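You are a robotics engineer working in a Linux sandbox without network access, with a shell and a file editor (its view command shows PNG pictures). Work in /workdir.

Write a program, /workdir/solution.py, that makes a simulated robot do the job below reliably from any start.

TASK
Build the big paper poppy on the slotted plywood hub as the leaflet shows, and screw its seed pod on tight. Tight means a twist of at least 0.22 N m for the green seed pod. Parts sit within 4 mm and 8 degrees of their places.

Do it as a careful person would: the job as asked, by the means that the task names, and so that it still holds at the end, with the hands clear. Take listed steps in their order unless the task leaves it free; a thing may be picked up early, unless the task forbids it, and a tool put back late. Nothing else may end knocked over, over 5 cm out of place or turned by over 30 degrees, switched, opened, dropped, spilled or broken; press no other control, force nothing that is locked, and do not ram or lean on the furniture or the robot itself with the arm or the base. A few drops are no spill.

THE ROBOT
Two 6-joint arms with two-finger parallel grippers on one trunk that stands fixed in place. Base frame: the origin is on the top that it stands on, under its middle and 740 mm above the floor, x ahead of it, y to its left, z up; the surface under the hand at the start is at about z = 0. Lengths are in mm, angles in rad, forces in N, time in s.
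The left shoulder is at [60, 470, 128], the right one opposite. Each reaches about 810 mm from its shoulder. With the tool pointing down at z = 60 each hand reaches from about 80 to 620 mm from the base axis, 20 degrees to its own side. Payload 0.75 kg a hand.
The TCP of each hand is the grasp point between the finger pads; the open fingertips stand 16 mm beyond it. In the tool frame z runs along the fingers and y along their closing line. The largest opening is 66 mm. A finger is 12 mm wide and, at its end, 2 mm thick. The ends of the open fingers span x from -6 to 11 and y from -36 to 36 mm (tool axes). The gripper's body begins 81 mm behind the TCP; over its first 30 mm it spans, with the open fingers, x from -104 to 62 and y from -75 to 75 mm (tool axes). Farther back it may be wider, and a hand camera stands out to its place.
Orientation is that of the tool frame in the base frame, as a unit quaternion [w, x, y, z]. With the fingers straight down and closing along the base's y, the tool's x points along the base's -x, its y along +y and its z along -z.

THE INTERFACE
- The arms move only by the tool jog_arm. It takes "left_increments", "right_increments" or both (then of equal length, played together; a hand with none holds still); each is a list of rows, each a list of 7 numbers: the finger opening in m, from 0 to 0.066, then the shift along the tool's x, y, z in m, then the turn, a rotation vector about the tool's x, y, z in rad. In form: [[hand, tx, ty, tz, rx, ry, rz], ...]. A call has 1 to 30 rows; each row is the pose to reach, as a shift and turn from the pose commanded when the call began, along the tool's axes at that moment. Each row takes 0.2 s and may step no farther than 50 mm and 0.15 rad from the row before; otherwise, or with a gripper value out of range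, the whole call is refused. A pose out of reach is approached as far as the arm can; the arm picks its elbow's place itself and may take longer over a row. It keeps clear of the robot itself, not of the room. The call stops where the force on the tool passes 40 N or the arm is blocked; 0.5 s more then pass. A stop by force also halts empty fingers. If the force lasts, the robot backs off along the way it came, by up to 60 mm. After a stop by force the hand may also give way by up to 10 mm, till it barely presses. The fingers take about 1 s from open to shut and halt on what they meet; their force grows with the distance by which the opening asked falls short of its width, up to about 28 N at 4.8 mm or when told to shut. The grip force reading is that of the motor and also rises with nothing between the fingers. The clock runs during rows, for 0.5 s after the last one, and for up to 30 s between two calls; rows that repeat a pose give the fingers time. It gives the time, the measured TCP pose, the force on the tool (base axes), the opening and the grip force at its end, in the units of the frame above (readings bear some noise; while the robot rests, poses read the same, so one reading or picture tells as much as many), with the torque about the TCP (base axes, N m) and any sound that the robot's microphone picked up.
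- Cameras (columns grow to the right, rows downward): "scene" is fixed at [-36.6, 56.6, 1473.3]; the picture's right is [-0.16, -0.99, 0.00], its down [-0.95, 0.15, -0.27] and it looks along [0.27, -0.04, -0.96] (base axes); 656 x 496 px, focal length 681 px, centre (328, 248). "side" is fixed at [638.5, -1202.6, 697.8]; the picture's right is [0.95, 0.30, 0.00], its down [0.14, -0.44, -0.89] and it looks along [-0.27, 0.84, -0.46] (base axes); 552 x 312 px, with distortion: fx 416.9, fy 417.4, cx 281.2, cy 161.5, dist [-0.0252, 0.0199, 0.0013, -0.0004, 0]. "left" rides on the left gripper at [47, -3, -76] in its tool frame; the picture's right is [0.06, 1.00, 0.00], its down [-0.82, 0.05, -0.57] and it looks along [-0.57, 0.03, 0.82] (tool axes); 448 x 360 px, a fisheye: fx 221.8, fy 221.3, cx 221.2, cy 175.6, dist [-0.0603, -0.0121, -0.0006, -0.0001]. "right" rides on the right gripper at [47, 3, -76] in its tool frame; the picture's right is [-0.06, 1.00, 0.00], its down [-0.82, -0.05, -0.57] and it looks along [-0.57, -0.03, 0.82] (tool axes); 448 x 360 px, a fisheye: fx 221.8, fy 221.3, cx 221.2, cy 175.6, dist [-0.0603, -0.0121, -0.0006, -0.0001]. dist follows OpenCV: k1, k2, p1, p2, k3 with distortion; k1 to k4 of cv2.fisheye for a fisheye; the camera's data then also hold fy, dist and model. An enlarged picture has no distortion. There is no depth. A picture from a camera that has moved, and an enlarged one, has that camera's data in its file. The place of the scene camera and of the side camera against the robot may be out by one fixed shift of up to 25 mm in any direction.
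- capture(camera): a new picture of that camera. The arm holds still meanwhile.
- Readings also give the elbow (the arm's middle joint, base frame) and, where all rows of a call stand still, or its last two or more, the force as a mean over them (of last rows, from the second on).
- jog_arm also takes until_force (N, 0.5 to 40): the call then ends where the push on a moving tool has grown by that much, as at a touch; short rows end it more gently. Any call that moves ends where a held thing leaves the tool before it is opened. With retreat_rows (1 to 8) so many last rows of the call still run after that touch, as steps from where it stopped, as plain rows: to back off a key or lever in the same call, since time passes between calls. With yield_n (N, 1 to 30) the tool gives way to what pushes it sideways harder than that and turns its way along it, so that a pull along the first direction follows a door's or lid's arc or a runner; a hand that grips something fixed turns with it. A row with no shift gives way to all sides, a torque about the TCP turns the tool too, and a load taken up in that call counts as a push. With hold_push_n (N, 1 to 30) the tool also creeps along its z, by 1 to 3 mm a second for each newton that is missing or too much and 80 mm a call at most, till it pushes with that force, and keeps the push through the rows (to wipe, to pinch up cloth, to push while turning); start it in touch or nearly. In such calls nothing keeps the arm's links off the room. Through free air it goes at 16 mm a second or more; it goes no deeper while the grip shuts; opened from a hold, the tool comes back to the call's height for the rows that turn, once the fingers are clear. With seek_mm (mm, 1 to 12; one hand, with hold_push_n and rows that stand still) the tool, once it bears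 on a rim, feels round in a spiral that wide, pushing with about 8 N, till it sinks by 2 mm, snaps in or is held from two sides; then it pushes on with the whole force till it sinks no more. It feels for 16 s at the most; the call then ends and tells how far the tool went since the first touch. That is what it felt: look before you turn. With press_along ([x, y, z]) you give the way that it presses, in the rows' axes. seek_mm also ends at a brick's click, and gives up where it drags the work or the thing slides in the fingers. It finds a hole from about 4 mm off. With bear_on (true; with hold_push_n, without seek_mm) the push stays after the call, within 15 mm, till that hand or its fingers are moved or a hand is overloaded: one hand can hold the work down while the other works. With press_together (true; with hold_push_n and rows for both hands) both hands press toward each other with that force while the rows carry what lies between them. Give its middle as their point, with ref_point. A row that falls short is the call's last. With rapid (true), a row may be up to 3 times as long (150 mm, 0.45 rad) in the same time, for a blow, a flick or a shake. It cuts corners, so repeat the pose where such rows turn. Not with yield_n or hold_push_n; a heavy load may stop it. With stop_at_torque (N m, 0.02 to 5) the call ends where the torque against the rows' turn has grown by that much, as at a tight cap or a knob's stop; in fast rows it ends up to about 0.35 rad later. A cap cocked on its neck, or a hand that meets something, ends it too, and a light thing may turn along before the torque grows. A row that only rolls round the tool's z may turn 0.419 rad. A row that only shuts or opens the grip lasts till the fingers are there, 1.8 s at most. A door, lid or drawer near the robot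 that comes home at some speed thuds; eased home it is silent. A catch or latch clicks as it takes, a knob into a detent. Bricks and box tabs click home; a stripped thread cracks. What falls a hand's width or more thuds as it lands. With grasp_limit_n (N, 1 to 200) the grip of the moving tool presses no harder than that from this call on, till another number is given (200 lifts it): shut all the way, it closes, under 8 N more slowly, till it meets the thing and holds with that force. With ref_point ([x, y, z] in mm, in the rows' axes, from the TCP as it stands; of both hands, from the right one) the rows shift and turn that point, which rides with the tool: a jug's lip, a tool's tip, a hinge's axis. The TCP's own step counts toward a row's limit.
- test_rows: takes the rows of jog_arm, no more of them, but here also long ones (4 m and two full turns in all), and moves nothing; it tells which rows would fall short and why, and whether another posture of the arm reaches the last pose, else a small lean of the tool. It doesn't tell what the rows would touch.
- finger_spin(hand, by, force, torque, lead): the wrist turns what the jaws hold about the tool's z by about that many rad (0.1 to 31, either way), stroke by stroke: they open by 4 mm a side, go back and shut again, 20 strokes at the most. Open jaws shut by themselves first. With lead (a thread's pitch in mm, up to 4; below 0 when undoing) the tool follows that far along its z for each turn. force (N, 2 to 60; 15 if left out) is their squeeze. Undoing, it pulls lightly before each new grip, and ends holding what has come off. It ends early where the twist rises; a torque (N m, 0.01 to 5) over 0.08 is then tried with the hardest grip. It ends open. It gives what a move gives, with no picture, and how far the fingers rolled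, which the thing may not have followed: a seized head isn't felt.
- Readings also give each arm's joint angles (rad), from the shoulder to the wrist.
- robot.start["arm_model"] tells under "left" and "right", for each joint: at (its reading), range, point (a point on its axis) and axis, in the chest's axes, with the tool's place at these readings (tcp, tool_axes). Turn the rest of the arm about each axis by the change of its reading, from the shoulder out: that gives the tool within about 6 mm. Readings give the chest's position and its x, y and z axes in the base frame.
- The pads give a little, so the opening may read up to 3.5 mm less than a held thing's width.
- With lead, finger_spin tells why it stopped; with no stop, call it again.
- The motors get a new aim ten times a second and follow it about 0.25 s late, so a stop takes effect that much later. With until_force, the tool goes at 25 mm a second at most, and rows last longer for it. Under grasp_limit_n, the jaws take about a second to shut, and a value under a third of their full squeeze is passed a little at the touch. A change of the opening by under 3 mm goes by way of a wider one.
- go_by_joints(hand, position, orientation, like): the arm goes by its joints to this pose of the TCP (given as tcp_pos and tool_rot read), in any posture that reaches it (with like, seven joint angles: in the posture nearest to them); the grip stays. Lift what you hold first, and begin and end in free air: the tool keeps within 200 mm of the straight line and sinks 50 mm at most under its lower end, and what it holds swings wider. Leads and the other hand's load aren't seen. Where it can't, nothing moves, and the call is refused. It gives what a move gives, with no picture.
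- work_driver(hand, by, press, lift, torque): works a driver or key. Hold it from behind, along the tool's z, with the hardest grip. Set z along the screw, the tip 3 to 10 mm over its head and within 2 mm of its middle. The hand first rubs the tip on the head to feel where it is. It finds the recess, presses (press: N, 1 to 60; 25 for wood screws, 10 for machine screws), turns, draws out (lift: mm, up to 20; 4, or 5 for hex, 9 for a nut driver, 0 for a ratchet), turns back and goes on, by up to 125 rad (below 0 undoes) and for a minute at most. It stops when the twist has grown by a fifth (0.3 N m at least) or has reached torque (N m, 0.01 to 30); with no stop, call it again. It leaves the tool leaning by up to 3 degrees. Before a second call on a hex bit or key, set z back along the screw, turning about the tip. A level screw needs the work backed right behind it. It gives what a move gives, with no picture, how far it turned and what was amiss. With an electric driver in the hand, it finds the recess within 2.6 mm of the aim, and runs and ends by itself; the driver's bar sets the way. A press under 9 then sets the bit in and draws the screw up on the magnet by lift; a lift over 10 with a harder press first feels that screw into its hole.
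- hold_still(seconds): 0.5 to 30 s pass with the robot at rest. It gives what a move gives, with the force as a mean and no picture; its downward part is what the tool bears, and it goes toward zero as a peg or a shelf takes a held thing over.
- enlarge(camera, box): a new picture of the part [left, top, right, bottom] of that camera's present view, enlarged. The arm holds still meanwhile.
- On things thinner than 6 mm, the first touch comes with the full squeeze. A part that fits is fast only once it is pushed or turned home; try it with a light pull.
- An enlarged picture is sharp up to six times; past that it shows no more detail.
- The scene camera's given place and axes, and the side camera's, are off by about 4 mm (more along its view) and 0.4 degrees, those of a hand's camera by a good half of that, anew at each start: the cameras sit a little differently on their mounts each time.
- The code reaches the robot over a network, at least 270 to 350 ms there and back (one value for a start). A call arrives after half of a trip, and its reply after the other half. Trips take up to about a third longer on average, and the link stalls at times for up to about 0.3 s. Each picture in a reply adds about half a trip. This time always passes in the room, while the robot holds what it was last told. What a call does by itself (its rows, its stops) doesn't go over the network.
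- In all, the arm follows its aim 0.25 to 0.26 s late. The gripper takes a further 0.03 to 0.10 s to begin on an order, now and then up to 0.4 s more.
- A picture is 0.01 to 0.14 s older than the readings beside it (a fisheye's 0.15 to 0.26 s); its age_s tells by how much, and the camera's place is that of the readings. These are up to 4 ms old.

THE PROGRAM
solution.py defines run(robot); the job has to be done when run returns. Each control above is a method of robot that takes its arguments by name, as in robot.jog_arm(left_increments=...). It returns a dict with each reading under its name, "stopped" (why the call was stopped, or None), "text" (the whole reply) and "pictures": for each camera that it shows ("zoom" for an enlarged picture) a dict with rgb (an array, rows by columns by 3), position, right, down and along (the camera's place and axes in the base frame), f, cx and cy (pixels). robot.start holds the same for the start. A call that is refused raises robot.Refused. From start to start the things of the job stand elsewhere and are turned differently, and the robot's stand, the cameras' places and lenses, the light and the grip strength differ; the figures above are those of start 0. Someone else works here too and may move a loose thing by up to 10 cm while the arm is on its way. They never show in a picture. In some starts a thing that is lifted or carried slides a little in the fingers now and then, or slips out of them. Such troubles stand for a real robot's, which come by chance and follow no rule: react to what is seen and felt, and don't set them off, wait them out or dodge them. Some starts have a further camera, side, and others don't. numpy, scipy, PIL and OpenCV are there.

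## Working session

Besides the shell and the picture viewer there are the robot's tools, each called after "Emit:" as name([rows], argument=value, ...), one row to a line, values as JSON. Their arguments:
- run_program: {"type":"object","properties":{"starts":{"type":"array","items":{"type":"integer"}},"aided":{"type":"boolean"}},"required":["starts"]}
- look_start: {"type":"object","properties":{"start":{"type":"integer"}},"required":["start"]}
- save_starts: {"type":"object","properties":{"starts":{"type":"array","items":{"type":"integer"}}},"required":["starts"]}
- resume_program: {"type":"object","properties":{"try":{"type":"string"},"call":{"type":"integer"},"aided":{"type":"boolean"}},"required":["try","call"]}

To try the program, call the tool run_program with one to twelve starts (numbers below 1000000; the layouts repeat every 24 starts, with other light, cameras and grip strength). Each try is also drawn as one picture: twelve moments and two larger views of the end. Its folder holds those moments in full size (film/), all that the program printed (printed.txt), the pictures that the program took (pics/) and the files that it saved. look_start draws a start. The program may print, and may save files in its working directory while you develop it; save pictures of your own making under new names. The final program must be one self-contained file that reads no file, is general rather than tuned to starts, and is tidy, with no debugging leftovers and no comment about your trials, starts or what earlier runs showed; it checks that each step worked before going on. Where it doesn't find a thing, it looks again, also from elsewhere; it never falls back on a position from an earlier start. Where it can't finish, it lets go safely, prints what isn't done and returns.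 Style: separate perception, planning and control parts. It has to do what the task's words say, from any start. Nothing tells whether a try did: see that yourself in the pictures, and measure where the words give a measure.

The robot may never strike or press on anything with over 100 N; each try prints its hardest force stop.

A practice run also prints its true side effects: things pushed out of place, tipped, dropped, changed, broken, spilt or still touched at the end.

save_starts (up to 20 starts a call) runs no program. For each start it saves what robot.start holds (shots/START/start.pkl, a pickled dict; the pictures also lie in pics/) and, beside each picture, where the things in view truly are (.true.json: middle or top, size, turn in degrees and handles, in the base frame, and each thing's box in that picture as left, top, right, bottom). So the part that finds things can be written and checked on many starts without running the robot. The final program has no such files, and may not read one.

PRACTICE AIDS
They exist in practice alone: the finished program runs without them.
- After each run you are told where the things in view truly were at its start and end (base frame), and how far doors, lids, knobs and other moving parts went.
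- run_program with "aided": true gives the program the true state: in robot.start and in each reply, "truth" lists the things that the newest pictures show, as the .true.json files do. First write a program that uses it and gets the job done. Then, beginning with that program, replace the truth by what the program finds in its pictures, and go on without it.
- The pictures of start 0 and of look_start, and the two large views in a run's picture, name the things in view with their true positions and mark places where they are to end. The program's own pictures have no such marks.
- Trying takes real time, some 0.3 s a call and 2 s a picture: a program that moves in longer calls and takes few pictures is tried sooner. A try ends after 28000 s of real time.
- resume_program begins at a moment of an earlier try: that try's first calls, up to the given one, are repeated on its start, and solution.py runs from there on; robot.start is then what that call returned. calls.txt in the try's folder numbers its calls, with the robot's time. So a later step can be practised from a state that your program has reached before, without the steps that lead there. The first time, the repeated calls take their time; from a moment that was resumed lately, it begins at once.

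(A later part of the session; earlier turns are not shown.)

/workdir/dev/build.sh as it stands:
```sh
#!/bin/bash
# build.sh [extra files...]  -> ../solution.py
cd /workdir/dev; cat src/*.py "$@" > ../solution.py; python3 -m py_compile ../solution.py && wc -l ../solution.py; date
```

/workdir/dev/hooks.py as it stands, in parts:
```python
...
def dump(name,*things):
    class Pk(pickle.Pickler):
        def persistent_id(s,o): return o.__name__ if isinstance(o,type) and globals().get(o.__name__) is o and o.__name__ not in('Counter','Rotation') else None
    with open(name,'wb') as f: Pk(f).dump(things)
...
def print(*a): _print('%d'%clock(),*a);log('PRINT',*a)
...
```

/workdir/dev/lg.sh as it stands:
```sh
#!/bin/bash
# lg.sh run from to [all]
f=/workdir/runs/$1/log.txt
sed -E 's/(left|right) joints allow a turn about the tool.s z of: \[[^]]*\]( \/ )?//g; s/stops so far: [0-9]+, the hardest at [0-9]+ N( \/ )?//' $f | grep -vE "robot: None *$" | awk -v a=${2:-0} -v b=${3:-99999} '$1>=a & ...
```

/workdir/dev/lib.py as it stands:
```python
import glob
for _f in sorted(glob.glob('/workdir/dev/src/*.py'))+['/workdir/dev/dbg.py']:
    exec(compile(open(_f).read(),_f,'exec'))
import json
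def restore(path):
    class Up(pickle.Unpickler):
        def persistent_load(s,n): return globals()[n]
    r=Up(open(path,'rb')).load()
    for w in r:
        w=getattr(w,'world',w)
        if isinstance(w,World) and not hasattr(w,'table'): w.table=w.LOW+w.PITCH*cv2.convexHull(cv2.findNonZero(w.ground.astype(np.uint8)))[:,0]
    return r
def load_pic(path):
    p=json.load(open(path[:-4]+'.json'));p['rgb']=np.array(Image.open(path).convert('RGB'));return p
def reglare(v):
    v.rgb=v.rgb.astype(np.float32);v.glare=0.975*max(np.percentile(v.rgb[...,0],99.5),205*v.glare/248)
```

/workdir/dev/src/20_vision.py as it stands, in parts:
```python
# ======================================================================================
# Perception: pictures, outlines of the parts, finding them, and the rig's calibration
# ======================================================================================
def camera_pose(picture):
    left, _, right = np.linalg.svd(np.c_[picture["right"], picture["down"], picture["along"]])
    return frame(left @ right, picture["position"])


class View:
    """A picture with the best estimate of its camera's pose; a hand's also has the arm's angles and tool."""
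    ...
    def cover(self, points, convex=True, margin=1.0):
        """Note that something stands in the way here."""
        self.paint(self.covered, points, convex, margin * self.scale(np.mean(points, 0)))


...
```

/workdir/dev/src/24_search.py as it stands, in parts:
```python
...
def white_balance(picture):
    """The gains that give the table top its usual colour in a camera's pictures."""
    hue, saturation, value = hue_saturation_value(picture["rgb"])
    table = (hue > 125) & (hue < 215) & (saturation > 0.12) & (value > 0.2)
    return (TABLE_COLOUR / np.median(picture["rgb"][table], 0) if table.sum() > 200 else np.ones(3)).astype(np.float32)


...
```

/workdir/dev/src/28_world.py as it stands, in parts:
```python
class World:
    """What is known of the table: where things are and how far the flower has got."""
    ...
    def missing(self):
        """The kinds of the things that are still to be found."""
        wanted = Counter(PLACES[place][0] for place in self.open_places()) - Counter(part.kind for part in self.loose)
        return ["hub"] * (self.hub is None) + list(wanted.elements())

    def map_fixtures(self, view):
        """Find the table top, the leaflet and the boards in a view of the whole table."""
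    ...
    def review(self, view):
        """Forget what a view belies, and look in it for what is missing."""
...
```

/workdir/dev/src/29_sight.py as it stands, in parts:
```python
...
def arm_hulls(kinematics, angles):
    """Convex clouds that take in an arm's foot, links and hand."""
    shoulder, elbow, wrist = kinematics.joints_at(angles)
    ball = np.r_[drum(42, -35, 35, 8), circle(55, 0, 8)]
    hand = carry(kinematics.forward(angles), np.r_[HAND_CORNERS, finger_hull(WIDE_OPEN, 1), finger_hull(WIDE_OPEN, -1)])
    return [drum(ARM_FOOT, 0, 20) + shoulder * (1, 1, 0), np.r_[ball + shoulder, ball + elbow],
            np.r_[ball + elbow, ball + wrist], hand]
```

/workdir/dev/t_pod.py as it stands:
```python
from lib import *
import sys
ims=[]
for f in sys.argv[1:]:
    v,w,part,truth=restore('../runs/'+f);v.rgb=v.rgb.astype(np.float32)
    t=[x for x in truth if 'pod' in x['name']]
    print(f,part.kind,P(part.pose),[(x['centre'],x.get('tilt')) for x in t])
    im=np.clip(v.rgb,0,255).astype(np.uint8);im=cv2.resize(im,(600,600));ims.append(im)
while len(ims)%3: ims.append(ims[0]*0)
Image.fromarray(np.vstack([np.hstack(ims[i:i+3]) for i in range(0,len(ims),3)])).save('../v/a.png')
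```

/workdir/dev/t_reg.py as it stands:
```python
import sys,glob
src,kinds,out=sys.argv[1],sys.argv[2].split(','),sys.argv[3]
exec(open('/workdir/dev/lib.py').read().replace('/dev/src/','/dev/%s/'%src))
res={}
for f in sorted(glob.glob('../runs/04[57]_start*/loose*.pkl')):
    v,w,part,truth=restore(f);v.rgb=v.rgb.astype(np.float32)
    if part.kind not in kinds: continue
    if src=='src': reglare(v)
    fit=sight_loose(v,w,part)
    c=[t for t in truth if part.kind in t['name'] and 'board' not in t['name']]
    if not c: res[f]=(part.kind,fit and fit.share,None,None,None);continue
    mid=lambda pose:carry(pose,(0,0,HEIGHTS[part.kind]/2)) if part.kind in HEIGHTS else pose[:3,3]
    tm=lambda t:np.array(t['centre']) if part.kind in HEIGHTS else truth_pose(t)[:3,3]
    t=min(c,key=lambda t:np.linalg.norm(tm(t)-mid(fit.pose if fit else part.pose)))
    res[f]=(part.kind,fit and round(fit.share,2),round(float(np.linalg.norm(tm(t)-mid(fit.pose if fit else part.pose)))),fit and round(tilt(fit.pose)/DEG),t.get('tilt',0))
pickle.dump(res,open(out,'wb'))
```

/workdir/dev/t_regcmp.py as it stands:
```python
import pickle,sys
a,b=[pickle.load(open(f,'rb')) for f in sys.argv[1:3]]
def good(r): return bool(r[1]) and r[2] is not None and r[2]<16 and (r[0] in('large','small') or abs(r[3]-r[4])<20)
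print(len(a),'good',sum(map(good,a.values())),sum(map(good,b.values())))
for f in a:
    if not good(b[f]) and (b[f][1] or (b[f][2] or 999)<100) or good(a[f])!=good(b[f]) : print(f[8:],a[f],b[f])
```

```bash
cd /workdir/dev; python3 t_pod.py 047_start165/loose016.pkl 047_start157/loose{163,186,193,176}.pkl 047_start161/loose152.pkl; ./lg.sh 047_start165 100 330 all | grep -v close_in | cut -c1-170 | head -40
```

```text
047_start165/loose016.pkl pod [186.9 -15.1 1.4 | yaw 0.0 tilt 0.0] [([211.0, -83.0, 15.0], 0)]
047_start157/loose163.pkl ring [348.0 23.0 43.7 | yaw 31.5 tilt 35.8] [([179.0, -123.0, 15.0], 0)]
047_start157/loose186.pkl pod [311.9 -197.3 0.0 | yaw 0.0 tilt 0.0] [([281.0, -44.0, 48.0], 60)]
047_start157/loose193.pkl pod [345.6 -213.8 26.5 | yaw -75.9 tilt 85.0] [([351.0, -230.0, 29.0], 78)]
047_start157/loose176.pkl pod [308.7 11.2 38.1 | yaw -40.2 tilt 0.0] [([307.0, 7.0, 66.0], 0)]
047_start161/loose152.pkl ring [327.7 35.2 45.6 | yaw 90.9 tilt 33.1] [([197.0, 143.0, 15.0], 0)]
 109     f010_sight_round sh0.98/94 [273.2 6.1 2.5 | yaw -0.0 tilt 0.0] d (0.0 0.0 -0.0 deg, -0.74 0.15 2.54 mm)
 109   inspected [273.2 6.1 2.5 | yaw -0.0 tilt 0.0] T[272.0 5.0 0.0 | yaw -44.0 tilt 0.0]
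 109 PLAN shift left ring [273.2 6.1 2.5 | yaw -0.0 tilt 0.0]->None [115.9 206.8 0.0 | yaw 0.0 tilt 0.0] cost 0.2 lean 0
 113     f011_pick_up sh0.80/84 [273.0 6.5 0.7 | yaw 0.0 tilt 0.0] d (0.0 0.0 0.0 deg, -0.20 0.38 -1.83 mm)
 122   sink [276.7   6.6  19. ] [-0.9 -0.9  1.6]
 124   gap 57.20 22.70
 128     f012_held (0.1 -0.6 -0.0 deg, 1.04 -0.13 -0.65 mm)
 128   grip True (0.1 -0.4 0.4 deg, -0.07 -0.12 0.78 mm) T[117.0 203.0 44.0 | yaw -44.0 tilt 0.0] [117.3 203.8 44.4 | yaw 0.2 tilt 1.4]
 128   onward (None, array([116., 207.])) grip (0.1 -0.4 0.4 deg, -0.07 -0.12 0.78 mm)
 133   sink [118.8 206.3  18.7] [-0.1  0.8  8.1]
 133   let go  [-0.1  0.8  8.1]
 137 STEP call 59 fitted []
 143 SURVEY 3 missing [] hub [474.6 37.0 0.0 | yaw 3.2 tilt 0.0] l[317 482   2] s[ 362 -349    4] s[ 216 -429    4]
 143 PLAN shift right pod [181.7 -12.0 0.0 | yaw 0.0 tilt 0.0]->None [154.5 -206.8 0.0 | yaw 0.0 tilt 0.0] cost 0.2 lean 0
 154     f014_sight_round sh0.97/72 [186.9 -15.1 1.4 | yaw 0.0 tilt 0.0] d (0.0 -0.0 0.0 deg, -0.88 0.99 1.39 mm)
 154   inspected [186.9 -15.1 1.4 | yaw 0.0 tilt 0.0] T[186.0 -16.0 0.0 | yaw -68.0 tilt 0.0]
 154 PLAN shift right pod [186.9 -15.1 1.4 | yaw 0.0 tilt 0.0]->None [154.5 -206.8 0.0 | yaw 0.0 tilt 0.0] cost 0.2 lean 0
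 157     f015_pick_up sh0.00/0 [186.9 -15.1 1.4 | yaw 0.0 tilt 0.0] d (0.0 0.0 0.0 deg, 0.00 0.00 0.00 mm)
 157     f017_sight_round sh1.00/55 [201.9 -53.6 0.8 | yaw -0.0 tilt 0.0] d (0.0 -0.0 -0.0 deg, 0.77 0.05 0.83 mm)
 157 PRINT Setback: the seed pod has moved.
 162 STEP call 69 fitted []
 171 SURVEY 4 missing [] hub [474.6 37.0 0.0 | yaw 3.2 tilt 0.0] l[317 482   2] s[ 362 -349    4] s[ 216 -429    4]
 171 PLAN shift right pod [217.8 -104.2 0.0 | yaw 0.0 tilt 0.0]->None [154.5 -206.8 0.0 | yaw 0.0 tilt 0.0] cost 0.2 lean 0
 180     f019_sight_round sh0.99/74 [221.1 -104.3 1.2 | yaw 0.0 tilt 0.0] d (0.0 -0.0 0.0 deg, -0.75 -0.09 1.21 mm)
 180   inspected [221.1 -104.3 1.2 | yaw 0.0 tilt 0.0] T[219.0 -105.0 0.0 | yaw -70.0 tilt 0.0]
 180 PLAN shift right pod [221.1 -104.3 1.2 | yaw 0.0 tilt 0.0]->None [154.5 -206.8 0.0 | yaw 0.0 tilt 0.0] cost 0.2 lean 0
 184     f020_pick_up sh0.96/73 [220.9 -104.0 0.4 | yaw 0.0 tilt 0.1] d (0.0 -0.1 0.0 deg, -0.21 0.29 -0.79 mm)
 194   sink [ 223.5 -102.9   25.5] [1.  1.3 0.8]
 196   gap 32.30 23.30
 199     f021_held (0.6 -1.5 -0.0 deg, 0.14 0.11 -0.36 mm)
 199   grip True (0.8 -1.4 -0.7 deg, 1.05 0.49 0.69 mm) T[154.0 -207.0 43.0 | yaw -69.0 tilt 0.0] [157.6 -204.7 43.4 | yaw 0.3 tilt 2.2]
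 199   onward (None, array([ 154., -207.])) grip (0.8 -1.4 -0.7 deg, 1.05 0.49 0.69 mm)
 205   sink [ 154.9 -205.    24.5] [-1.2 -0.8  7.1]
 205   let go  [-1.2 -0.8  7.1]
 209 STEP call 91 fitted []
 214 SURVEY 5 missing [] hub [474.6 37.0 0.0 | yaw 3.2 tilt 0.0] l[317 482   2] s[ 362 -349    4] s[ 216 -429    4]
 214 PLAN shift left hub [474.6 37.0 0.0 | yaw 3.2 tilt 0.0]->None [253.7 9.4 0.0 | yaw -26.8 tilt 0.0] cost 0.3 lean 10
 223     f022_sight_flower sh0.97/304 [474.5 36.9 -0.2 | yaw 3.1 tilt 0.1] d (-0.0 0.1 -0.1 deg, -0.05 -0.09 -0.22 mm)
 223   inspected [474.5 36.9 -0.2 | yaw 3.1 tilt 0.0] T[473.0 34.0 0.0 | yaw 93.0 tilt 0.0]
 223 PLAN shift left hub [474.5 36.9 -0.2 | yaw 3.1 tilt 0.0]->None [253.7 9.4 0.0 | yaw -26.8 tilt 0.0] cost 0.3 lean 10
```

View /workdir/v/a.png

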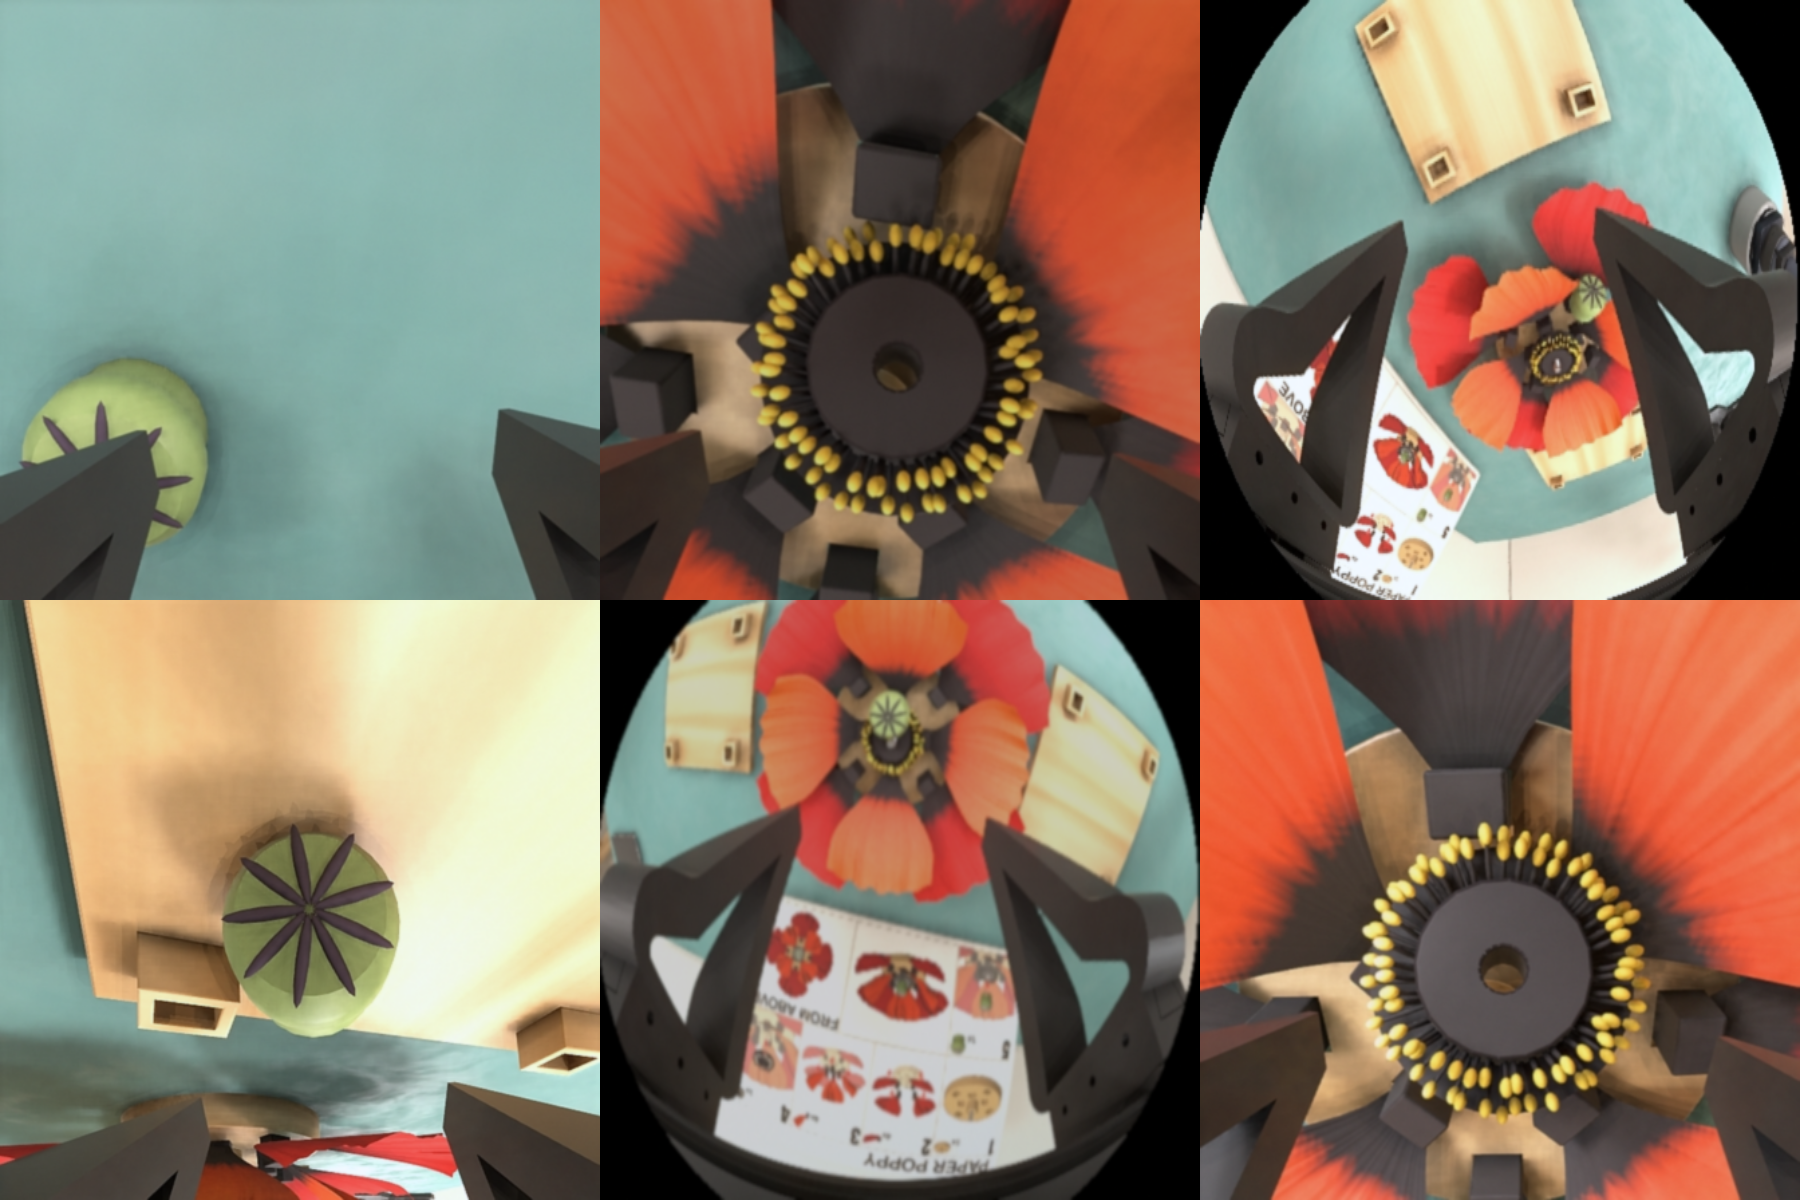

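```bash
cd /workdir/dev; ls ../shots | wc -l; ls ../runs/046_start121/pics | head -5; cat > t_first.py <<'E'
import sys,glob
src,out=sys.argv[1:3]
exec(open('/workdir/dev/lib.py').read().replace('/dev/src/','/dev/%s/'%src))
res={}
for f in sorted(glob.glob('../runs/04[57]_start*/state0002.pkl')):
    b,start=restore(f);w=World();p=start['pictures']['scene'];v=View(p,camera_pose(p),white_balance(p))
    for a in b.arms.values():
        for hull in arm_hulls(a.kin,a.angles): v.cover(hull)
    w.map_fixtures(v);w.review(v)
    res[f]=(w.missing(),[(q.kind,q.pose) for q in [w.hub]*(w.hub is not None)+w.loose]+[('board',x.pose) for x in w.boards])
pickle.dump(res,open(out,'wb'))
E
export OMP_NUM_THREADS=1; time (python3 t_first.py src_bak4 /tmp/fa.pkl & python3 t_first.py src /tmp/fb.pkl; wait); python3 - <<'E'
import pickle,numpy as np
a,b=[pickle.load(open(f,'rb')) for f in('/tmp/fa.pkl','/tmp/fb.pkl')]
for f in a:
    d=[(k,round(min([np.linalg.norm((p-q)[:3,3]) for j,q in b[f][1] if j==k],default=999))) for k,p in a[f][1]]
    print(f[8:-14],a[f][0],b[f][0],[x for x in d if x[1]>6])
E
sed -i "s/\/loose\*.pkl')):/\/loose*.pkl'))[::int(sys.argv[4]) if len(sys.argv)>4 else 1]:/" t_reg.py; time (python3 t_reg.py src_bak5 large,small /tmp/ra.pkl 2 & python3 t_reg.py src large,small /tmp/rb.pkl 2; wait); python3 t_regcmp.py /tmp/ra.pkl /tmp/rb.pkl
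```

```text
24
000_left.json
000_left.png
000_right.json
000_right.png
000_scene.json
045_start17 ['large', 'small', 'pod'] ['large', 'small', 'pod'] []
045_start18 ['large', 'large'] ['large', 'large'] []
045_start48 ['large', 'large', 'small'] ['large', 'large', 'small'] []
045_start75 ['large'] ['large'] []
045_start77 ['hub', 'large', 'small'] ['large', 'small'] []
045_start79 ['large', 'large', 'small', 'small'] ['large', 'large', 'small', 'small'] []
045_start82 ['large', 'small', 'small', 'pod'] ['large', 'small', 'small', 'pod'] []
045_start86 ['large', 'large', 'small', 'small'] ['large', 'large', 'small', 'small'] []
045_start87 ['large', 'small', 'small'] ['large', 'small', 'small'] []
045_start88 ['large'] ['large'] []
045_start94 ['large', 'small', 'ring', 'pod'] ['large', 'small', 'ring', 'pod'] []
045_start95 ['small', 'ring'] ['small', 'ring'] []
047_start144 ['large', 'large', 'small', 'ring'] ['large', 'large', 'small', 'ring'] []
047_start146 ['large', 'small', 'small'] ['large', 'small', 'small'] []
047_start147 ['large'] ['large'] []
047_start149 ['hub', 'large'] ['hub', 'large'] []
047_start151 ['large', 'large', 'pod'] ['large', 'large'] []
047_start154 ['large', 'small'] ['large', 'small'] []
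047_start157 ['large', 'large', 'small'] ['large', 'large', 'small'] []
047_start159 ['large', 'small'] ['large', 'small'] []
047_start161 ['large', 'large', 'large'] ['large', 'large', 'large'] []
047_start163 ['large', 'small'] ['large', 'small'] []
047_start165 ['large', 'large', 'small', 'small'] ['large', 'large', 'small', 'small'] []
047_start167 ['small'] ['small'] []
116 good 109 109
045_start75/loose085.pkl ('small', 0.95, 25, 45, 46) ('small', 0.95, 25, 45, 46)
045_start82/loose133.pkl ('small', 0.98, 16, 38, 38) ('small', 0.98, 16, 38, 38)
045_start86/loose146.pkl ('small', 0.99, 26, 46, 46) ('small', 0.99, 26, 46, 46)
047_start144/loose030.pkl ('small', 0.66, 22, 46, 46) ('small', 0.66, 22, 46, 46)
047_start159/loose038.pkl ('large', 0.84, 18, 27, 27) ('large', 0.84, 18, 27, 27)
047_start165/loose094.pkl ('small', 0.93, 21, 45, 46) ('small', 0.94, 21, 45, 46)
real	1m22.574s
user	2m35.288s
sys	0m0.984s

real	1m25.583s
user	2m38.294s
sys	0m4.292s
```

```bash
cd /workdir/dev; ./build.sh; cp ../solution.py final_048.py; awk 'length>120' ../solution.py | wc -l; python3 -m pyflakes ../solution.py 2>&1 | head; python3 -c "
import ast,builtins
src=open('/workdir/solution.py').read();ns={};exec(compile(src,'s','exec'),ns)
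t=ast.parse(src);stored={n.id for n in ast.walk(t) if isinstance(n,ast.Name) and isinstance(n.ctx,ast.Store)}|{a.arg for a in ast.walk(t) if isinstance(a,ast.arg)}|{n.name for n in ast.walk(t) if isinstance(n,(ast.FunctionDef,ast.ExceptHandler))}
print({n.id for n in ast.walk(t) if isinstance(n,ast.Name)}-stored-set(ns)-set(dir(builtins)))"; wc -l ../solution.py; df -h /workdir | tail -1
```

```text
2774 ../solution.py
0
python3.13: No module named pyflakes
set()
2774 ../solution.py
/dev/vda        252G   18G   64G  22% /
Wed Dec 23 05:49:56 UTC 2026
```

Emit:
run_program(starts=[192,195,197,199,202,206,207,208,209,210,214,215])

```text
start 192: the program ran to its end; ended at 1240 s after 653 calls; force stops 0; side effects: none; picture: runs/048_start192/film.png
truly, at the start (base frame, mm): slotted plywood hub middle [425.0, -102.0, 30.0], turned 90.0 degrees; large red petal middle [220.0, 317.0, 36.0], turned 104.0 degrees; large red petal middle [519.0, 356.0, 8.0], turned 90.0 degrees; large red petal middle [255.0, 175.0, 36.0], turned 104.0 degrees; large red petal middle [439.0, 183.0, 22.0], turned -162.0 degrees; small orange petal middle [271.0, -9.0, 9.0], turned -7.0 degrees; small orange petal middle [478.0, -261.0, 9.0], turned -78.0 degrees; small orange petal middle [50.0, -302.0, 9.0], turned -123.0 degrees; small orange petal middle [515.0, -406.0, 9.0], turned -104.0 degrees; black stamen ring middle [440.0, 27.0, 6.0], turned 145.0 degrees; green seed pod middle [180.0, -105.0, 15.0], turned -108.0 degrees; large petal board middle [334.0, 214.0, 14.0], turned -76.0 degrees; small petal board middle [354.0, -304.0, 14.0], turned -90.0 degrees; leaflet middle [682.0, 4.0, 133.0], turned -92.0 degrees
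truly, at the end (base frame, mm): slotted plywood hub middle [331.0, -12.0, 30.0], turned 77.0 degrees; large red petal middle [227.0, 12.0, 30.0], turned 167.0 degrees; large red petal middle [307.0, -115.0, 30.0], turned -103.0 degrees; large red petal middle [434.0, -34.0, 30.0], turned -13.0 degrees; large red petal middle [353.0, 92.0, 30.0], turned 77.0 degrees; small orange petal middle [391.0, 26.0, 49.0], turned 32.0 degrees; small orange petal middle [369.0, -72.0, 49.0], turned -58.0 degrees; small orange petal middle [270.0, -50.0, 49.0], turned -148.0 degrees; small orange petal middle [293.0, 49.0, 49.0], turned 122.0 degrees; black stamen ring middle [331.0, -11.0, 44.0], turned 49.0 degrees; green seed pod middle [331.0, -12.0, 65.0], turned 28.0 degrees
The poppy is built, and its seed pod has borne a twist of 0.47 N m.

start 195: the program ran to its end; ended at 1288 s after 682 calls; force stops 0; side effects: none; picture: runs/048_start195/film.png
truly, at the start (base frame, mm): slotted plywood hub middle [475.0, -131.0, 30.0], turned -84.0 degrees; large red petal middle [187.0, 322.0, 8.0], turned 117.0 degrees; large red petal middle [502.0, 375.0, 8.0], turned 128.0 degrees; large red petal middle [318.0, 93.0, 36.0], turned 93.0 degrees; large red petal middle [490.0, 101.0, 36.0], turned 93.0 degrees; small orange petal middle [109.0, -281.0, 9.0], turned 116.0 degrees; small orange petal middle [492.0, -309.0, 12.0], turned -69.0 degrees; small orange petal middle [212.0, -565.0, 9.0], turned 108.0 degrees; small orange petal middle [565.0, -495.0, 9.0], turned 116.0 degrees; black stamen ring middle [153.0, 101.0, 6.0], turned 172.0 degrees; green seed pod middle [342.0, -181.0, 15.0], turned 166.0 degrees; small petal board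 middle [381.0, -383.0, 14.0], turned -104.0 degrees; large petal board middle [403.0, 116.0, 14.0], turned -87.0 degrees; leaflet middle [696.0, -151.0, 133.0], turned -89.0 degrees; notebook middle [690.0, -720.0, 7.0], turned -82.0 degrees
truly, at the end (base frame, mm): slotted plywood hub middle [233.0, -56.0, 30.0], turned -70.0 degrees; large red petal middle [269.0, -156.0, 30.0], turned -70.0 degrees; large red petal middle [197.0, 44.0, 30.0], turned 110.0 degrees; large red petal middle [332.0, -20.0, 30.0], turned 20.0 degrees; large red petal middle [133.0, -92.0, 30.0], turned -160.0 degrees; small orange petal middle [263.0, 8.0, 49.0], turned 65.0 degrees; small orange petal middle [297.0, -86.0, 49.0], turned -25.0 degrees; small orange petal middle [202.0, -120.0, 49.0], turned -116.0 degrees; small orange petal middle [168.0, -26.0, 49.0], turned 155.0 degrees; black stamen ring middle [233.0, -56.0, 44.0], turned 7.0 degrees; green seed pod middle [233.0, -56.0, 65.0], turned -8.0 degrees
The poppy is built, and its seed pod has borne a twist of 0.32 N m.

start 197: the program ran to its end; ended at 1364 s after 742 calls; force stops 0; side effects: none; picture: runs/048_start197/film.png
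truly, at the start (base frame, mm): slotted plywood hub middle [468.0, -26.0, 30.0], turned -11.0 degrees; large red petal middle [255.0, 377.0, 8.0], turned 108.0 degrees; large red petal middle [455.0, 413.0, 8.0], turned 55.0 degrees; large red petal middle [150.0, 183.0, 8.0], turned -139.0 degrees; large red petal middle [457.0, 194.0, 36.0], turned 90.0 degrees; small orange petal middle [96.0, -247.0, 9.0], turned -67.0 degrees; small orange petal middle [451.0, -210.0, 24.0], turned -109.0 degrees; small orange petal middle [272.0, -473.0, 9.0], turned 45.0 degrees; small orange petal middle [413.0, -510.0, 9.0], turned -82.0 degrees; black stamen ring middle [178.0, 11.0, 6.0], turned 108.0 degrees; green seed pod middle [295.0, 7.0, 15.0], turned -52.0 degrees; large petal board middle [371.0, 213.0, 14.0], turned -90.0 degrees; small petal board middle [367.0, -299.0, 14.0], turned -90.0 degrees; leaflet middle [683.0, 39.0, 133.0], turned -91.0 degrees
truly, at the end (base frame, mm): slotted plywood hub middle [228.0, -37.0, 30.0], turned 0.0 degrees; large red petal middle [122.0, -38.0, 30.0], turned -180.0 degrees; large red petal middle [229.0, -143.0, 30.0], turned -90.0 degrees; large red petal middle [228.0, 69.0, 30.0], turned 90.0 degrees; large red petal middle [334.0, -37.0, 30.0], turned 0.0 degrees; small orange petal middle [279.0, 12.0, 49.0], turned 44.0 degrees; small orange petal middle [278.0, -88.0, 49.0], turned -45.0 degrees; small orange petal middle [178.0, -88.0, 49.0], turned -135.0 degrees; small orange petal middle [176.0, 12.0, 49.0], turned 137.0 degrees; black stamen ring middle [229.0, -38.0, 44.0], turned -72.0 degrees; green seed pod middle [228.0, -37.0, 65.0], turned 96.0 degrees
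The poppy is built, and its seed pod has borne a twist of 0.30 N m.

start 199: the program ran to its end; ended at 1157 s after 632 calls; force stops 0; side effects: none; picture: runs/048_start199/film.png
truly, at the start (base frame, mm): slotted plywood hub middle [385.0, 59.0, 30.0], turned -174.0 degrees; large red petal middle [297.0, 477.0, 8.0], turned -12.0 degrees; large red petal middle [588.0, 440.0, 8.0], turned -174.0 degrees; large red petal middle [95.0, 219.0, 8.0], turned 167.0 degrees; large red petal middle [466.0, 252.0, 36.0], turned 92.0 degrees; small orange petal middle [124.0, -144.0, 9.0], turned -124.0 degrees; small orange petal middle [472.0, -165.0, 22.0], turned 136.0 degrees; small orange petal middle [270.0, -391.0, 9.0], turned -15.0 degrees; small orange petal middle [432.0, -416.0, 9.0], turned 130.0 degrees; black stamen ring middle [176.0, 12.0, 6.0], turned -5.0 degrees; green seed pod middle [516.0, -32.0, 15.0], turned -140.0 degrees; small petal board middle [354.0, -204.0, 14.0], turned -90.0 degrees; large petal board middle [379.0, 269.0, 14.0], turned -88.0 degrees; leaflet middle [686.0, 7.0, 133.0], turned -83.0 degrees
truly, at the end (base frame, mm): slotted plywood hub middle [289.0, 36.0, 30.0], turned 163.0 degrees; large red petal middle [258.0, -66.0, 30.0], turned -107.0 degrees; large red petal middle [188.0, 67.0, 30.0], turned 163.0 degrees; large red petal middle [321.0, 137.0, 30.0], turned 73.0 degrees; large red petal middle [391.0, 4.0, 30.0], turned -17.0 degrees; small orange petal middle [353.0, 69.0, 49.0], turned 28.0 degrees; small orange petal middle [226.0, 3.0, 49.0], turned -152.0 degrees; small orange petal middle [323.0, -28.0, 49.0], turned -62.0 degrees; small orange petal middle [256.0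, 99.0, 49.0], turned 118.0 degrees; black stamen ring middle [289.0, 36.0, 44.0], turned 136.0 degrees; green seed pod middle [289.0, 36.0, 65.0], turned -170.0 degrees
Setback: the left arm stopped: stopped in row 5 (left hand): the held thing left the tool; the commanded pose is now the measured one.
Setback: the small petal can't be fitted as it sits in the fingers.
The poppy is built, and its seed pod has borne a twist of 0.40 N m.

start 202: the program ran to its end; ended at 1238 s after 645 calls; force stops 0; side effects: none; picture: runs/048_start202/film.png
truly, at the start (base frame, mm): slotted plywood hub middle [370.0, 5.0, 30.0], turned 92.0 degrees; large red petal middle [274.0, 444.0, 10.0], turned -16.0 degrees; large red petal middle [544.0, 539.0, 8.0], turned 36.0 degrees; large red petal middle [281.0, 197.0, 23.0], turned 102.0 degrees; large red petal middle [451.0, 287.0, 17.0], turned -144.0 degrees; small orange petal middle [171.0, -120.0, 9.0], turned -36.0 degrees; small orange petal middle [465.0, -164.0, 17.0], turned -177.0 degrees; small orange petal middle [218.0, -341.0, 9.0], turned 102.0 degrees; small orange petal middle [390.0, -406.0, 9.0], turned -103.0 degrees; black stamen ring middle [76.0, 182.0, 6.0], turned 25.0 degrees; green seed pod middle [496.0, 60.0, 15.0], turned 73.0 degrees; large petal board middle [359.0, 306.0, 14.0], turned -87.0 degrees; small petal board middle [354.0, -204.0, 14.0], turned -90.0 degrees; leaflet middle [671.0, 129.0, 133.0], turned -96.0 degrees
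truly, at the end (base frame, mm): slotted plywood hub middle [258.0, 49.0, 30.0], turned 131.0 degrees; large red petal middle [177.0, -19.0, 30.0], turned -139.0 degrees; large red petal middle [189.0, 130.0, 30.0], turned 131.0 degrees; large red petal middle [338.0, 118.0, 30.0], turned 41.0 degrees; large red petal middle [326.0, -31.0, 30.0], turned -49.0 degrees; small orange petal middle [186.0, 55.0, 49.0], turned 176.0 degrees; small orange petal middle [251.0, -22.0, 49.0], turned -95.0 degrees; small orange petal middle [264.0, 121.0, 49.0], turned 86.0 degrees; small orange petal middle [328.0, 43.0, 49.0], turned -5.0 degrees; black stamen ring middle [258.0, 50.0, 44.0], turned -116.0 degrees; green seed pod middle [258.0, 49.0, 65.0], turned -79.0 degrees
The poppy is built, and its seed pod has borne a twist of 0.35 N m.

start 206: the program ran to its end; ended at 1287 s after 671 calls; force stops 2, the hardest at 49 N; side effects: none; picture: runs/048_start206/film.png
truly, at the start (base frame, mm): slotted plywood hub middle [300.0, -50.0, 30.0], turned -90.0 degrees; large red petal middle [250.0, 394.0, 8.0], turned 84.0 degrees; large red petal middle [408.0, 357.0, 8.0], turned -1.0 degrees; large red petal middle [217.0, 214.0, 36.0], turned 79.0 degrees; large red petal middle [385.0, 180.0, 36.0], turned 79.0 degrees; small orange petal middle [69.0, -198.0, 9.0], turned 24.0 degrees; small orange petal middle [481.0, -63.0, 9.0], turned 61.0 degrees; small orange petal middle [213.0, -400.0, 12.0], turned -30.0 degrees; small orange petal middle [464.0, -338.0, 9.0], turned -23.0 degrees; black stamen ring middle [177.0, -37.0, 6.0], turned -10.0 degrees; green seed pod middle [410.0, 33.0, 15.0], turned 74.0 degrees; large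 petal board middle [305.0, 215.0, 14.0], turned -101.0 degrees; small petal board middle [304.0, -304.0, 14.0], turned -90.0 degrees; leaflet middle [663.0, -78.0, 133.0], turned -89.0 degrees
truly, at the end (base frame, mm): slotted plywood hub middle [254.0, -43.0, 30.0], turned -120.0 degrees; large red petal middle [201.0, -135.0, 30.0], turned -120.0 degrees; large red petal middle [308.0, 49.0, 30.0], turned 60.0 degrees; large red petal middle [163.0, 11.0, 30.0], turned 150.0 degrees; large red petal middle [346.0, -96.0, 30.0], turned -30.0 degrees; small orange petal middle [237.0, 26.0, 49.0], turned 104.0 degrees; small orange petal middle [272.0, -112.0, 49.0], turned -75.0 degrees; small orange petal middle [324.0, -25.0, 49.0], turned 15.0 degrees; small orange petal middle [185.0, -61.0, 49.0], turned -165.0 degrees; black stamen ring middle [255.0, -43.0, 44.0], turned 135.0 degrees; green seed pod middle [254.0, -43.0, 65.0], turned -152.0 degrees
Setback: something has slipped in the right hand.
Setback: the right arm stopped: stopped in row 6 (right hand): the force on the tool passed its limit at 48 N (the readings are from after the stop); the commanded pose is now the measured one.
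The poppy is built, and its seed pod has borne a twist of 0.51 N m.

start 207: the program ran to its end; ended at 1218 s after 667 calls; force stops 0; side effects: none; picture: runs/048_start207/film.png
truly, at the start (base frame, mm): slotted plywood hub middle [336.0, 39.0, 30.0], turned -179.0 degrees; large red petal middle [255.0, 519.0, 8.0], turned -164.0 degrees; large red petal middle [474.0, 549.0, 8.0], turned 179.0 degrees; large red petal middle [182.0, 257.0, 16.0], turned -79.0 degrees; large red petal middle [401.0, 232.0, 36.0], turned 80.0 degrees; small orange petal middle [305.0, -142.0, 53.0], turned -89.0 degrees; small orange petal middle [520.0, 40.0, 9.0], turned -43.0 degrees; small orange petal middle [164.0, -319.0, 9.0], turned 156.0 degrees; small orange petal middle [540.0, -328.0, 9.0], turned 108.0 degrees; black stamen ring middle [174.0, -1.0, 6.0], turned -169.0 degrees; green seed pod middle [525.0, -114.0, 15.0], turned -153.0 degrees; large petal board middle [319.0, 265.0, 14.0], turned -100.0 degrees; small petal board middle [375.0, -159.0, 14.0], turned -89.0 degrees; leaflet middle [699.0, 40.0, 133.0], turned -89.0 degrees
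truly, at the end (base frame, mm): slotted plywood hub middle [225.0, 78.0, 30.0], turned 155.0 degrees; large red petal middle [322.0, 34.0, 30.0], turned -25.0 degrees; large red petal middle [130.0, 123.0, 30.0], turned 155.0 degrees; large red petal middle [270.0, 174.0, 30.0], turned 65.0 degrees; large red petal middle [181.0, -18.0, 30.0], turned -115.0 degrees; small orange petal middle [201.0, 145.0, 49.0], turned 110.0 degrees; small orange petal middle [250.0, 11.0, 49.0], turned -70.0 degrees; small orange petal middle [293.0, 102.0, 49.0], turned 20.0 degrees; small orange petal middle [158.0, 54.0, 49.0], turned -160.0 degrees; black stamen ring middle [225.0, 78.0, 44.0], turned 160.0 degrees; green seed pod middle [225.0, 78.0, 65.0], turned -12.0 degrees
Setback: the views of the hub disagree.
The poppy is built, and its seed pod has borne a twist of 0.40 N m.

start 208: the program ran to its end; ended at 1192 s after 647 calls; force stops 0; side effects: none; picture: runs/048_start208/film.png
truly, at the start (base frame, mm): slotted plywood hub middle [141.0, 108.0, 30.0], turned 1.0 degrees; large red petal middle [204.0, 603.0, 8.0], turned 80.0 degrees; large red petal middle [407.0, 490.0, 36.0], turned 90.0 degrees; large red petal middle [46.0, 305.0, 8.0], turned -122.0 degrees; large red petal middle [434.0, 301.0, 21.0], turned 159.0 degrees; small orange petal middle [117.0, -158.0, 9.0], turned -167.0 degrees; small orange petal middle [473.0, 85.0, 9.0], turned 94.0 degrees; small orange petal middle [170.0, -327.0, 9.0], turned 12.0 degrees; small orange petal middle [483.0, -290.0, 9.0], turned -5.0 degrees; black stamen ring middle [138.0, -40.0, 6.0], turned 103.0 degrees; green seed pod middle [307.0, 108.0, 15.0], turned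 -170.0 degrees; small petal board middle [304.0, -154.0, 14.0], turned -90.0 degrees; large petal board middle [321.0, 363.0, 14.0], turned -90.0 degrees; leaflet middle [667.0, 69.0, 133.0], turned -90.0 degrees
truly, at the end (base frame, mm): slotted plywood hub middle [230.0, 77.0, 30.0], turned -15.0 degrees; large red petal middle [203.0, -26.0, 30.0], turned -105.0 degrees; large red petal middle [127.0, 104.0, 30.0], turned 165.0 degrees; large red petal middle [332.0, 50.0, 30.0], turned -15.0 degrees; large red petal middle [257.0, 179.0, 30.0], turned 75.0 degrees; small orange petal middle [292.0, 112.0, 49.0], turned 30.0 degrees; small orange petal middle [168.0, 41.0, 49.0], turned -150.0 degrees; small orange petal middle [265.0, 14.0, 49.0], turned -60.0 degrees; small orange petal middle [194.0, 138.0, 49.0], turned 120.0 degrees; black stamen ring middle [229.0, 76.0, 44.0], turned -89.0 degrees; green seed pod middle [230.0, 77.0, 65.0], turned -34.0 degrees
The poppy is built, and its seed pod has borne a twist of 0.34 N m.

start 209: the program ran to its end; ended at 1161 s after 618 calls; force stops 0; side effects: none; picture: runs/048_start209/film.png
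truly, at the start (base frame, mm): slotted plywood hub middle [355.0, -1.0, 30.0], turned -176.0 degrees; large red petal middle [235.0, 505.0, 8.0], turned 53.0 degrees; large red petal middle [537.0, 503.0, 8.0], turned 74.0 degrees; large red petal middle [301.0, 253.0, 36.0], turned 74.0 degrees; large red petal middle [467.0, 207.0, 36.0], turned 74.0 degrees; small orange petal middle [173.0, 1.0, 9.0], turned -70.0 degrees; small orange petal middle [509.0, -176.0, 9.0], turned -65.0 degrees; small orange petal middle [125.0, -283.0, 23.0], turned 71.0 degrees; small orange petal middle [525.0, -368.0, 9.0], turned -102.0 degrees; black stamen ring middle [142.0, 233.0, 6.0], turned 138.0 degrees; green seed pod middle [511.0, 43.0, 15.0], turned -74.0 degrees; large petal board middle [389.0, 248.0, 14.0], turned -106.0 degrees; small petal board middle [245.0, -223.0, 14.0], turned -118.0 degrees; leaflet middle [712.0, 49.0, 133.0], turned -89.0 degrees
truly, at the end (base frame, mm): slotted plywood hub middle [357.0, 5.0, 30.0], turned 175.0 degrees; large red petal middle [347.0, -100.0, 30.0], turned -95.0 degrees; large red petal middle [463.0, -5.0, 30.0], turned -5.0 degrees; large red petal middle [368.0, 110.0, 30.0], turned 85.0 degrees; large red petal middle [252.0, 15.0, 30.0], turned 175.0 degrees; small orange petal middle [403.0, -50.0, 49.0], turned -51.0 degrees; small orange petal middle [413.0, 50.0, 49.0], turned 39.0 degrees; small orange petal middle [302.0, -40.0, 49.0], turned -140.0 degrees; small orange petal middle [312.0, 60.0, 49.0], turned 130.0 degrees; black stamen ring middle [357.0, 5.0, 44.0], turned -48.0 degrees; green seed pod middle [357.0, 5.0, 65.0], turned 85.0 degrees
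The poppy is built, and its seed pod has borne a twist of 0.45 N m.

start 210: the program ran to its end; ended at 1403 s after 762 calls; force stops 0; side effects: none; picture: runs/048_start210/film.png
truly, at the start (base frame, mm): slotted plywood hub middle [406.0, -93.0, 30.0], turned -50.0 degrees; large red petal middle [113.0, 307.0, 8.0], turned 93.0 degrees; large red petal middle [454.0, 343.0, 8.0], turned -38.0 degrees; large red petal middle [285.0, 94.0, 36.0], turned 90.0 degrees; large red petal middle [457.0, 94.0, 36.0], turned 90.0 degrees; small orange petal middle [179.0, -40.0, 9.0], turned 103.0 degrees; small orange petal middle [469.0, -419.0, 53.0], turned -100.0 degrees; small orange petal middle [120.0, -210.0, 9.0], turned -112.0 degrees; small orange petal middle [526.0, -538.0, 9.0], turned 87.0 degrees; black stamen ring middle [280.0, -251.0, 6.0], turned 1.0 degrees; green seed pod middle [427.0, -246.0, 15.0], turned -13.0 degrees; large petal board middle [371.0, 113.0, 14.0], turned -90.0 degrees; small petal board middle [398.0, -425.0, 14.0], turned -100.0 degrees; leaflet middle [655.0, -223.0, 133.0], turned -86.0 degrees
truly, at the end (base frame, mm): slotted plywood hub middle [227.0, -96.0, 30.0], turned -11.0 degrees; large red petal middle [331.0, -116.0, 30.0], turned -11.0 degrees; large red petal middle [207.0, -200.0, 30.0], turned -101.0 degrees; large red petal middle [123.0, -76.0, 30.0], turned 169.0 degrees; large red petal middle [248.0, 8.0, 30.0], turned 79.0 degrees; small orange petal middle [287.0, -57.0, 49.0], turned 32.0 degrees; small orange petal middle [168.0, -135.0, 49.0], turned -147.0 degrees; small orange petal middle [187.0, -37.0, 49.0], turned 124.0 degrees; small orange petal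 middle [267.0, -155.0, 49.0], turned -56.0 degrees; black stamen ring middle [228.0, -96.0, 44.0], turned 70.0 degrees; green seed pod middle [227.0, -96.0, 65.0], turned -77.0 degrees
Setback: something has slipped in the right hand.
The poppy is built, and its seed pod has borne a twist of 0.25 N m.

start 214: the program ran to its end; ended at 1036 s after 571 calls; force stops 0; side effects: none; picture: runs/048_start214/film.png
truly, at the start (base frame, mm): slotted plywood hub middle [314.0, -1.0, 30.0], turned 0.0 degrees; large red petal middle [285.0, 511.0, 8.0], turned 33.0 degrees; large red petal middle [617.0, 381.0, 8.0], turned -92.0 degrees; large red petal middle [273.0, 273.0, 36.0], turned 87.0 degrees; large red petal middle [465.0, 187.0, 18.0], turned 67.0 degrees; small orange petal middle [155.0, -120.0, 9.0], turned -9.0 degrees; small orange petal middle [508.0, -174.0, 9.0], turned -32.0 degrees; small orange petal middle [209.0, -246.0, 9.0], turned 114.0 degrees; small orange petal middle [399.0, -375.0, 9.0], turned 154.0 degrees; black stamen ring middle [295.0, 121.0, 6.0], turned 100.0 degrees; green seed pod middle [492.0, -31.0, 15.0], turned -20.0 degrees; small petal board middle [336.0, -188.0, 14.0], turned -89.0 degrees; large petal board middle [360.0, 286.0, 14.0], turned -93.0 degrees; leaflet middle [699.0, -68.0, 133.0], turned -86.0 degrees
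truly, at the end (base frame, mm): slotted plywood hub middle [254.0, 33.0, 30.0], turned -30.0 degrees; large red petal middle [162.0, 86.0, 30.0], turned 150.0 degrees; large red petal middle [201.0, -59.0, 30.0], turned -120.0 degrees; large red petal middle [346.0, -20.0, 30.0], turned -30.0 degrees; large red petal middle [307.0, 125.0, 30.0], turned 60.0 degrees; small orange petal middle [235.0, 102.0, 49.0], turned 105.0 degrees; small orange petal middle [185.0, 15.0, 49.0], turned -165.0 degrees; small orange petal middle [273.0, -36.0, 49.0], turned -75.0 degrees; small orange petal middle [323.0, 51.0, 49.0], turned 15.0 degrees; black stamen ring middle [255.0, 34.0, 44.0], turned -111.0 degrees; green seed pod middle [254.0, 33.0, 65.0], turned -156.0 degrees
The poppy is built, and its seed pod has borne a twist of 0.48 N m.

start 215: the program ran to its end; ended at 1127 s after 611 calls; force stops 0; side effects: none; picture: runs/048_start215/film.png
truly, at the start (base frame, mm): slotted plywood hub middle [394.0, 168.0, 30.0], turned -103.0 degrees; large red petal middle [297.0, 594.0, 8.0], turned 111.0 degrees; large red petal middle [508.0, 561.0, 8.0], turned 8.0 degrees; large red petal middle [223.0, 347.0, 36.0], turned 89.0 degrees; large red petal middle [395.0, 344.0, 36.0], turned 89.0 degrees; small orange petal middle [168.0, 28.0, 9.0], turned 0.0 degrees; small orange petal middle [423.0, -86.0, 53.0], turned -90.0 degrees; small orange petal middle [200.0, -286.0, 9.0], turned -12.0 degrees; small orange petal middle [510.0, -294.0, 9.0], turned -15.0 degrees; black stamen ring middle [233.0, 165.0, 6.0], turned -3.0 degrees; green seed pod middle [386.0, 40.0, 15.0], turned -83.0 degrees; small petal board middle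 [354.0, -104.0, 14.0], turned -90.0 degrees; large petal board middle [309.0, 364.0, 14.0], turned -91.0 degrees; leaflet middle [607.0, 148.0, 133.0], turned -94.0 degrees
truly, at the end (base frame, mm): slotted plywood hub middle [229.0, 71.0, 30.0], turned -99.0 degrees; large red petal middle [213.0, -34.0, 30.0], turned -99.0 degrees; large red petal middle [334.0, 55.0, 30.0], turned -9.0 degrees; large red petal middle [245.0, 175.0, 30.0], turned 81.0 degrees; large red petal middle [124.0, 87.0, 30.0], turned 171.0 degrees; small orange petal middle [287.0, 113.0, 49.0], turned 36.0 degrees; small orange petal middle [271.0, 13.0, 49.0], turned -54.0 degrees; small orange petal middle [187.0, 129.0, 49.0], turned 126.0 degrees; small orange petal middle [171.0, 29.0, 49.0], turned -144.0 degrees; black stamen ring middle [229.0, 72.0, 44.0], turned 165.0 degrees; green seed pod middle [229.0, 71.0, 65.0], turned 75.0 degrees
The poppy is built, and its seed pod has borne a twist of 0.50 N m.
```

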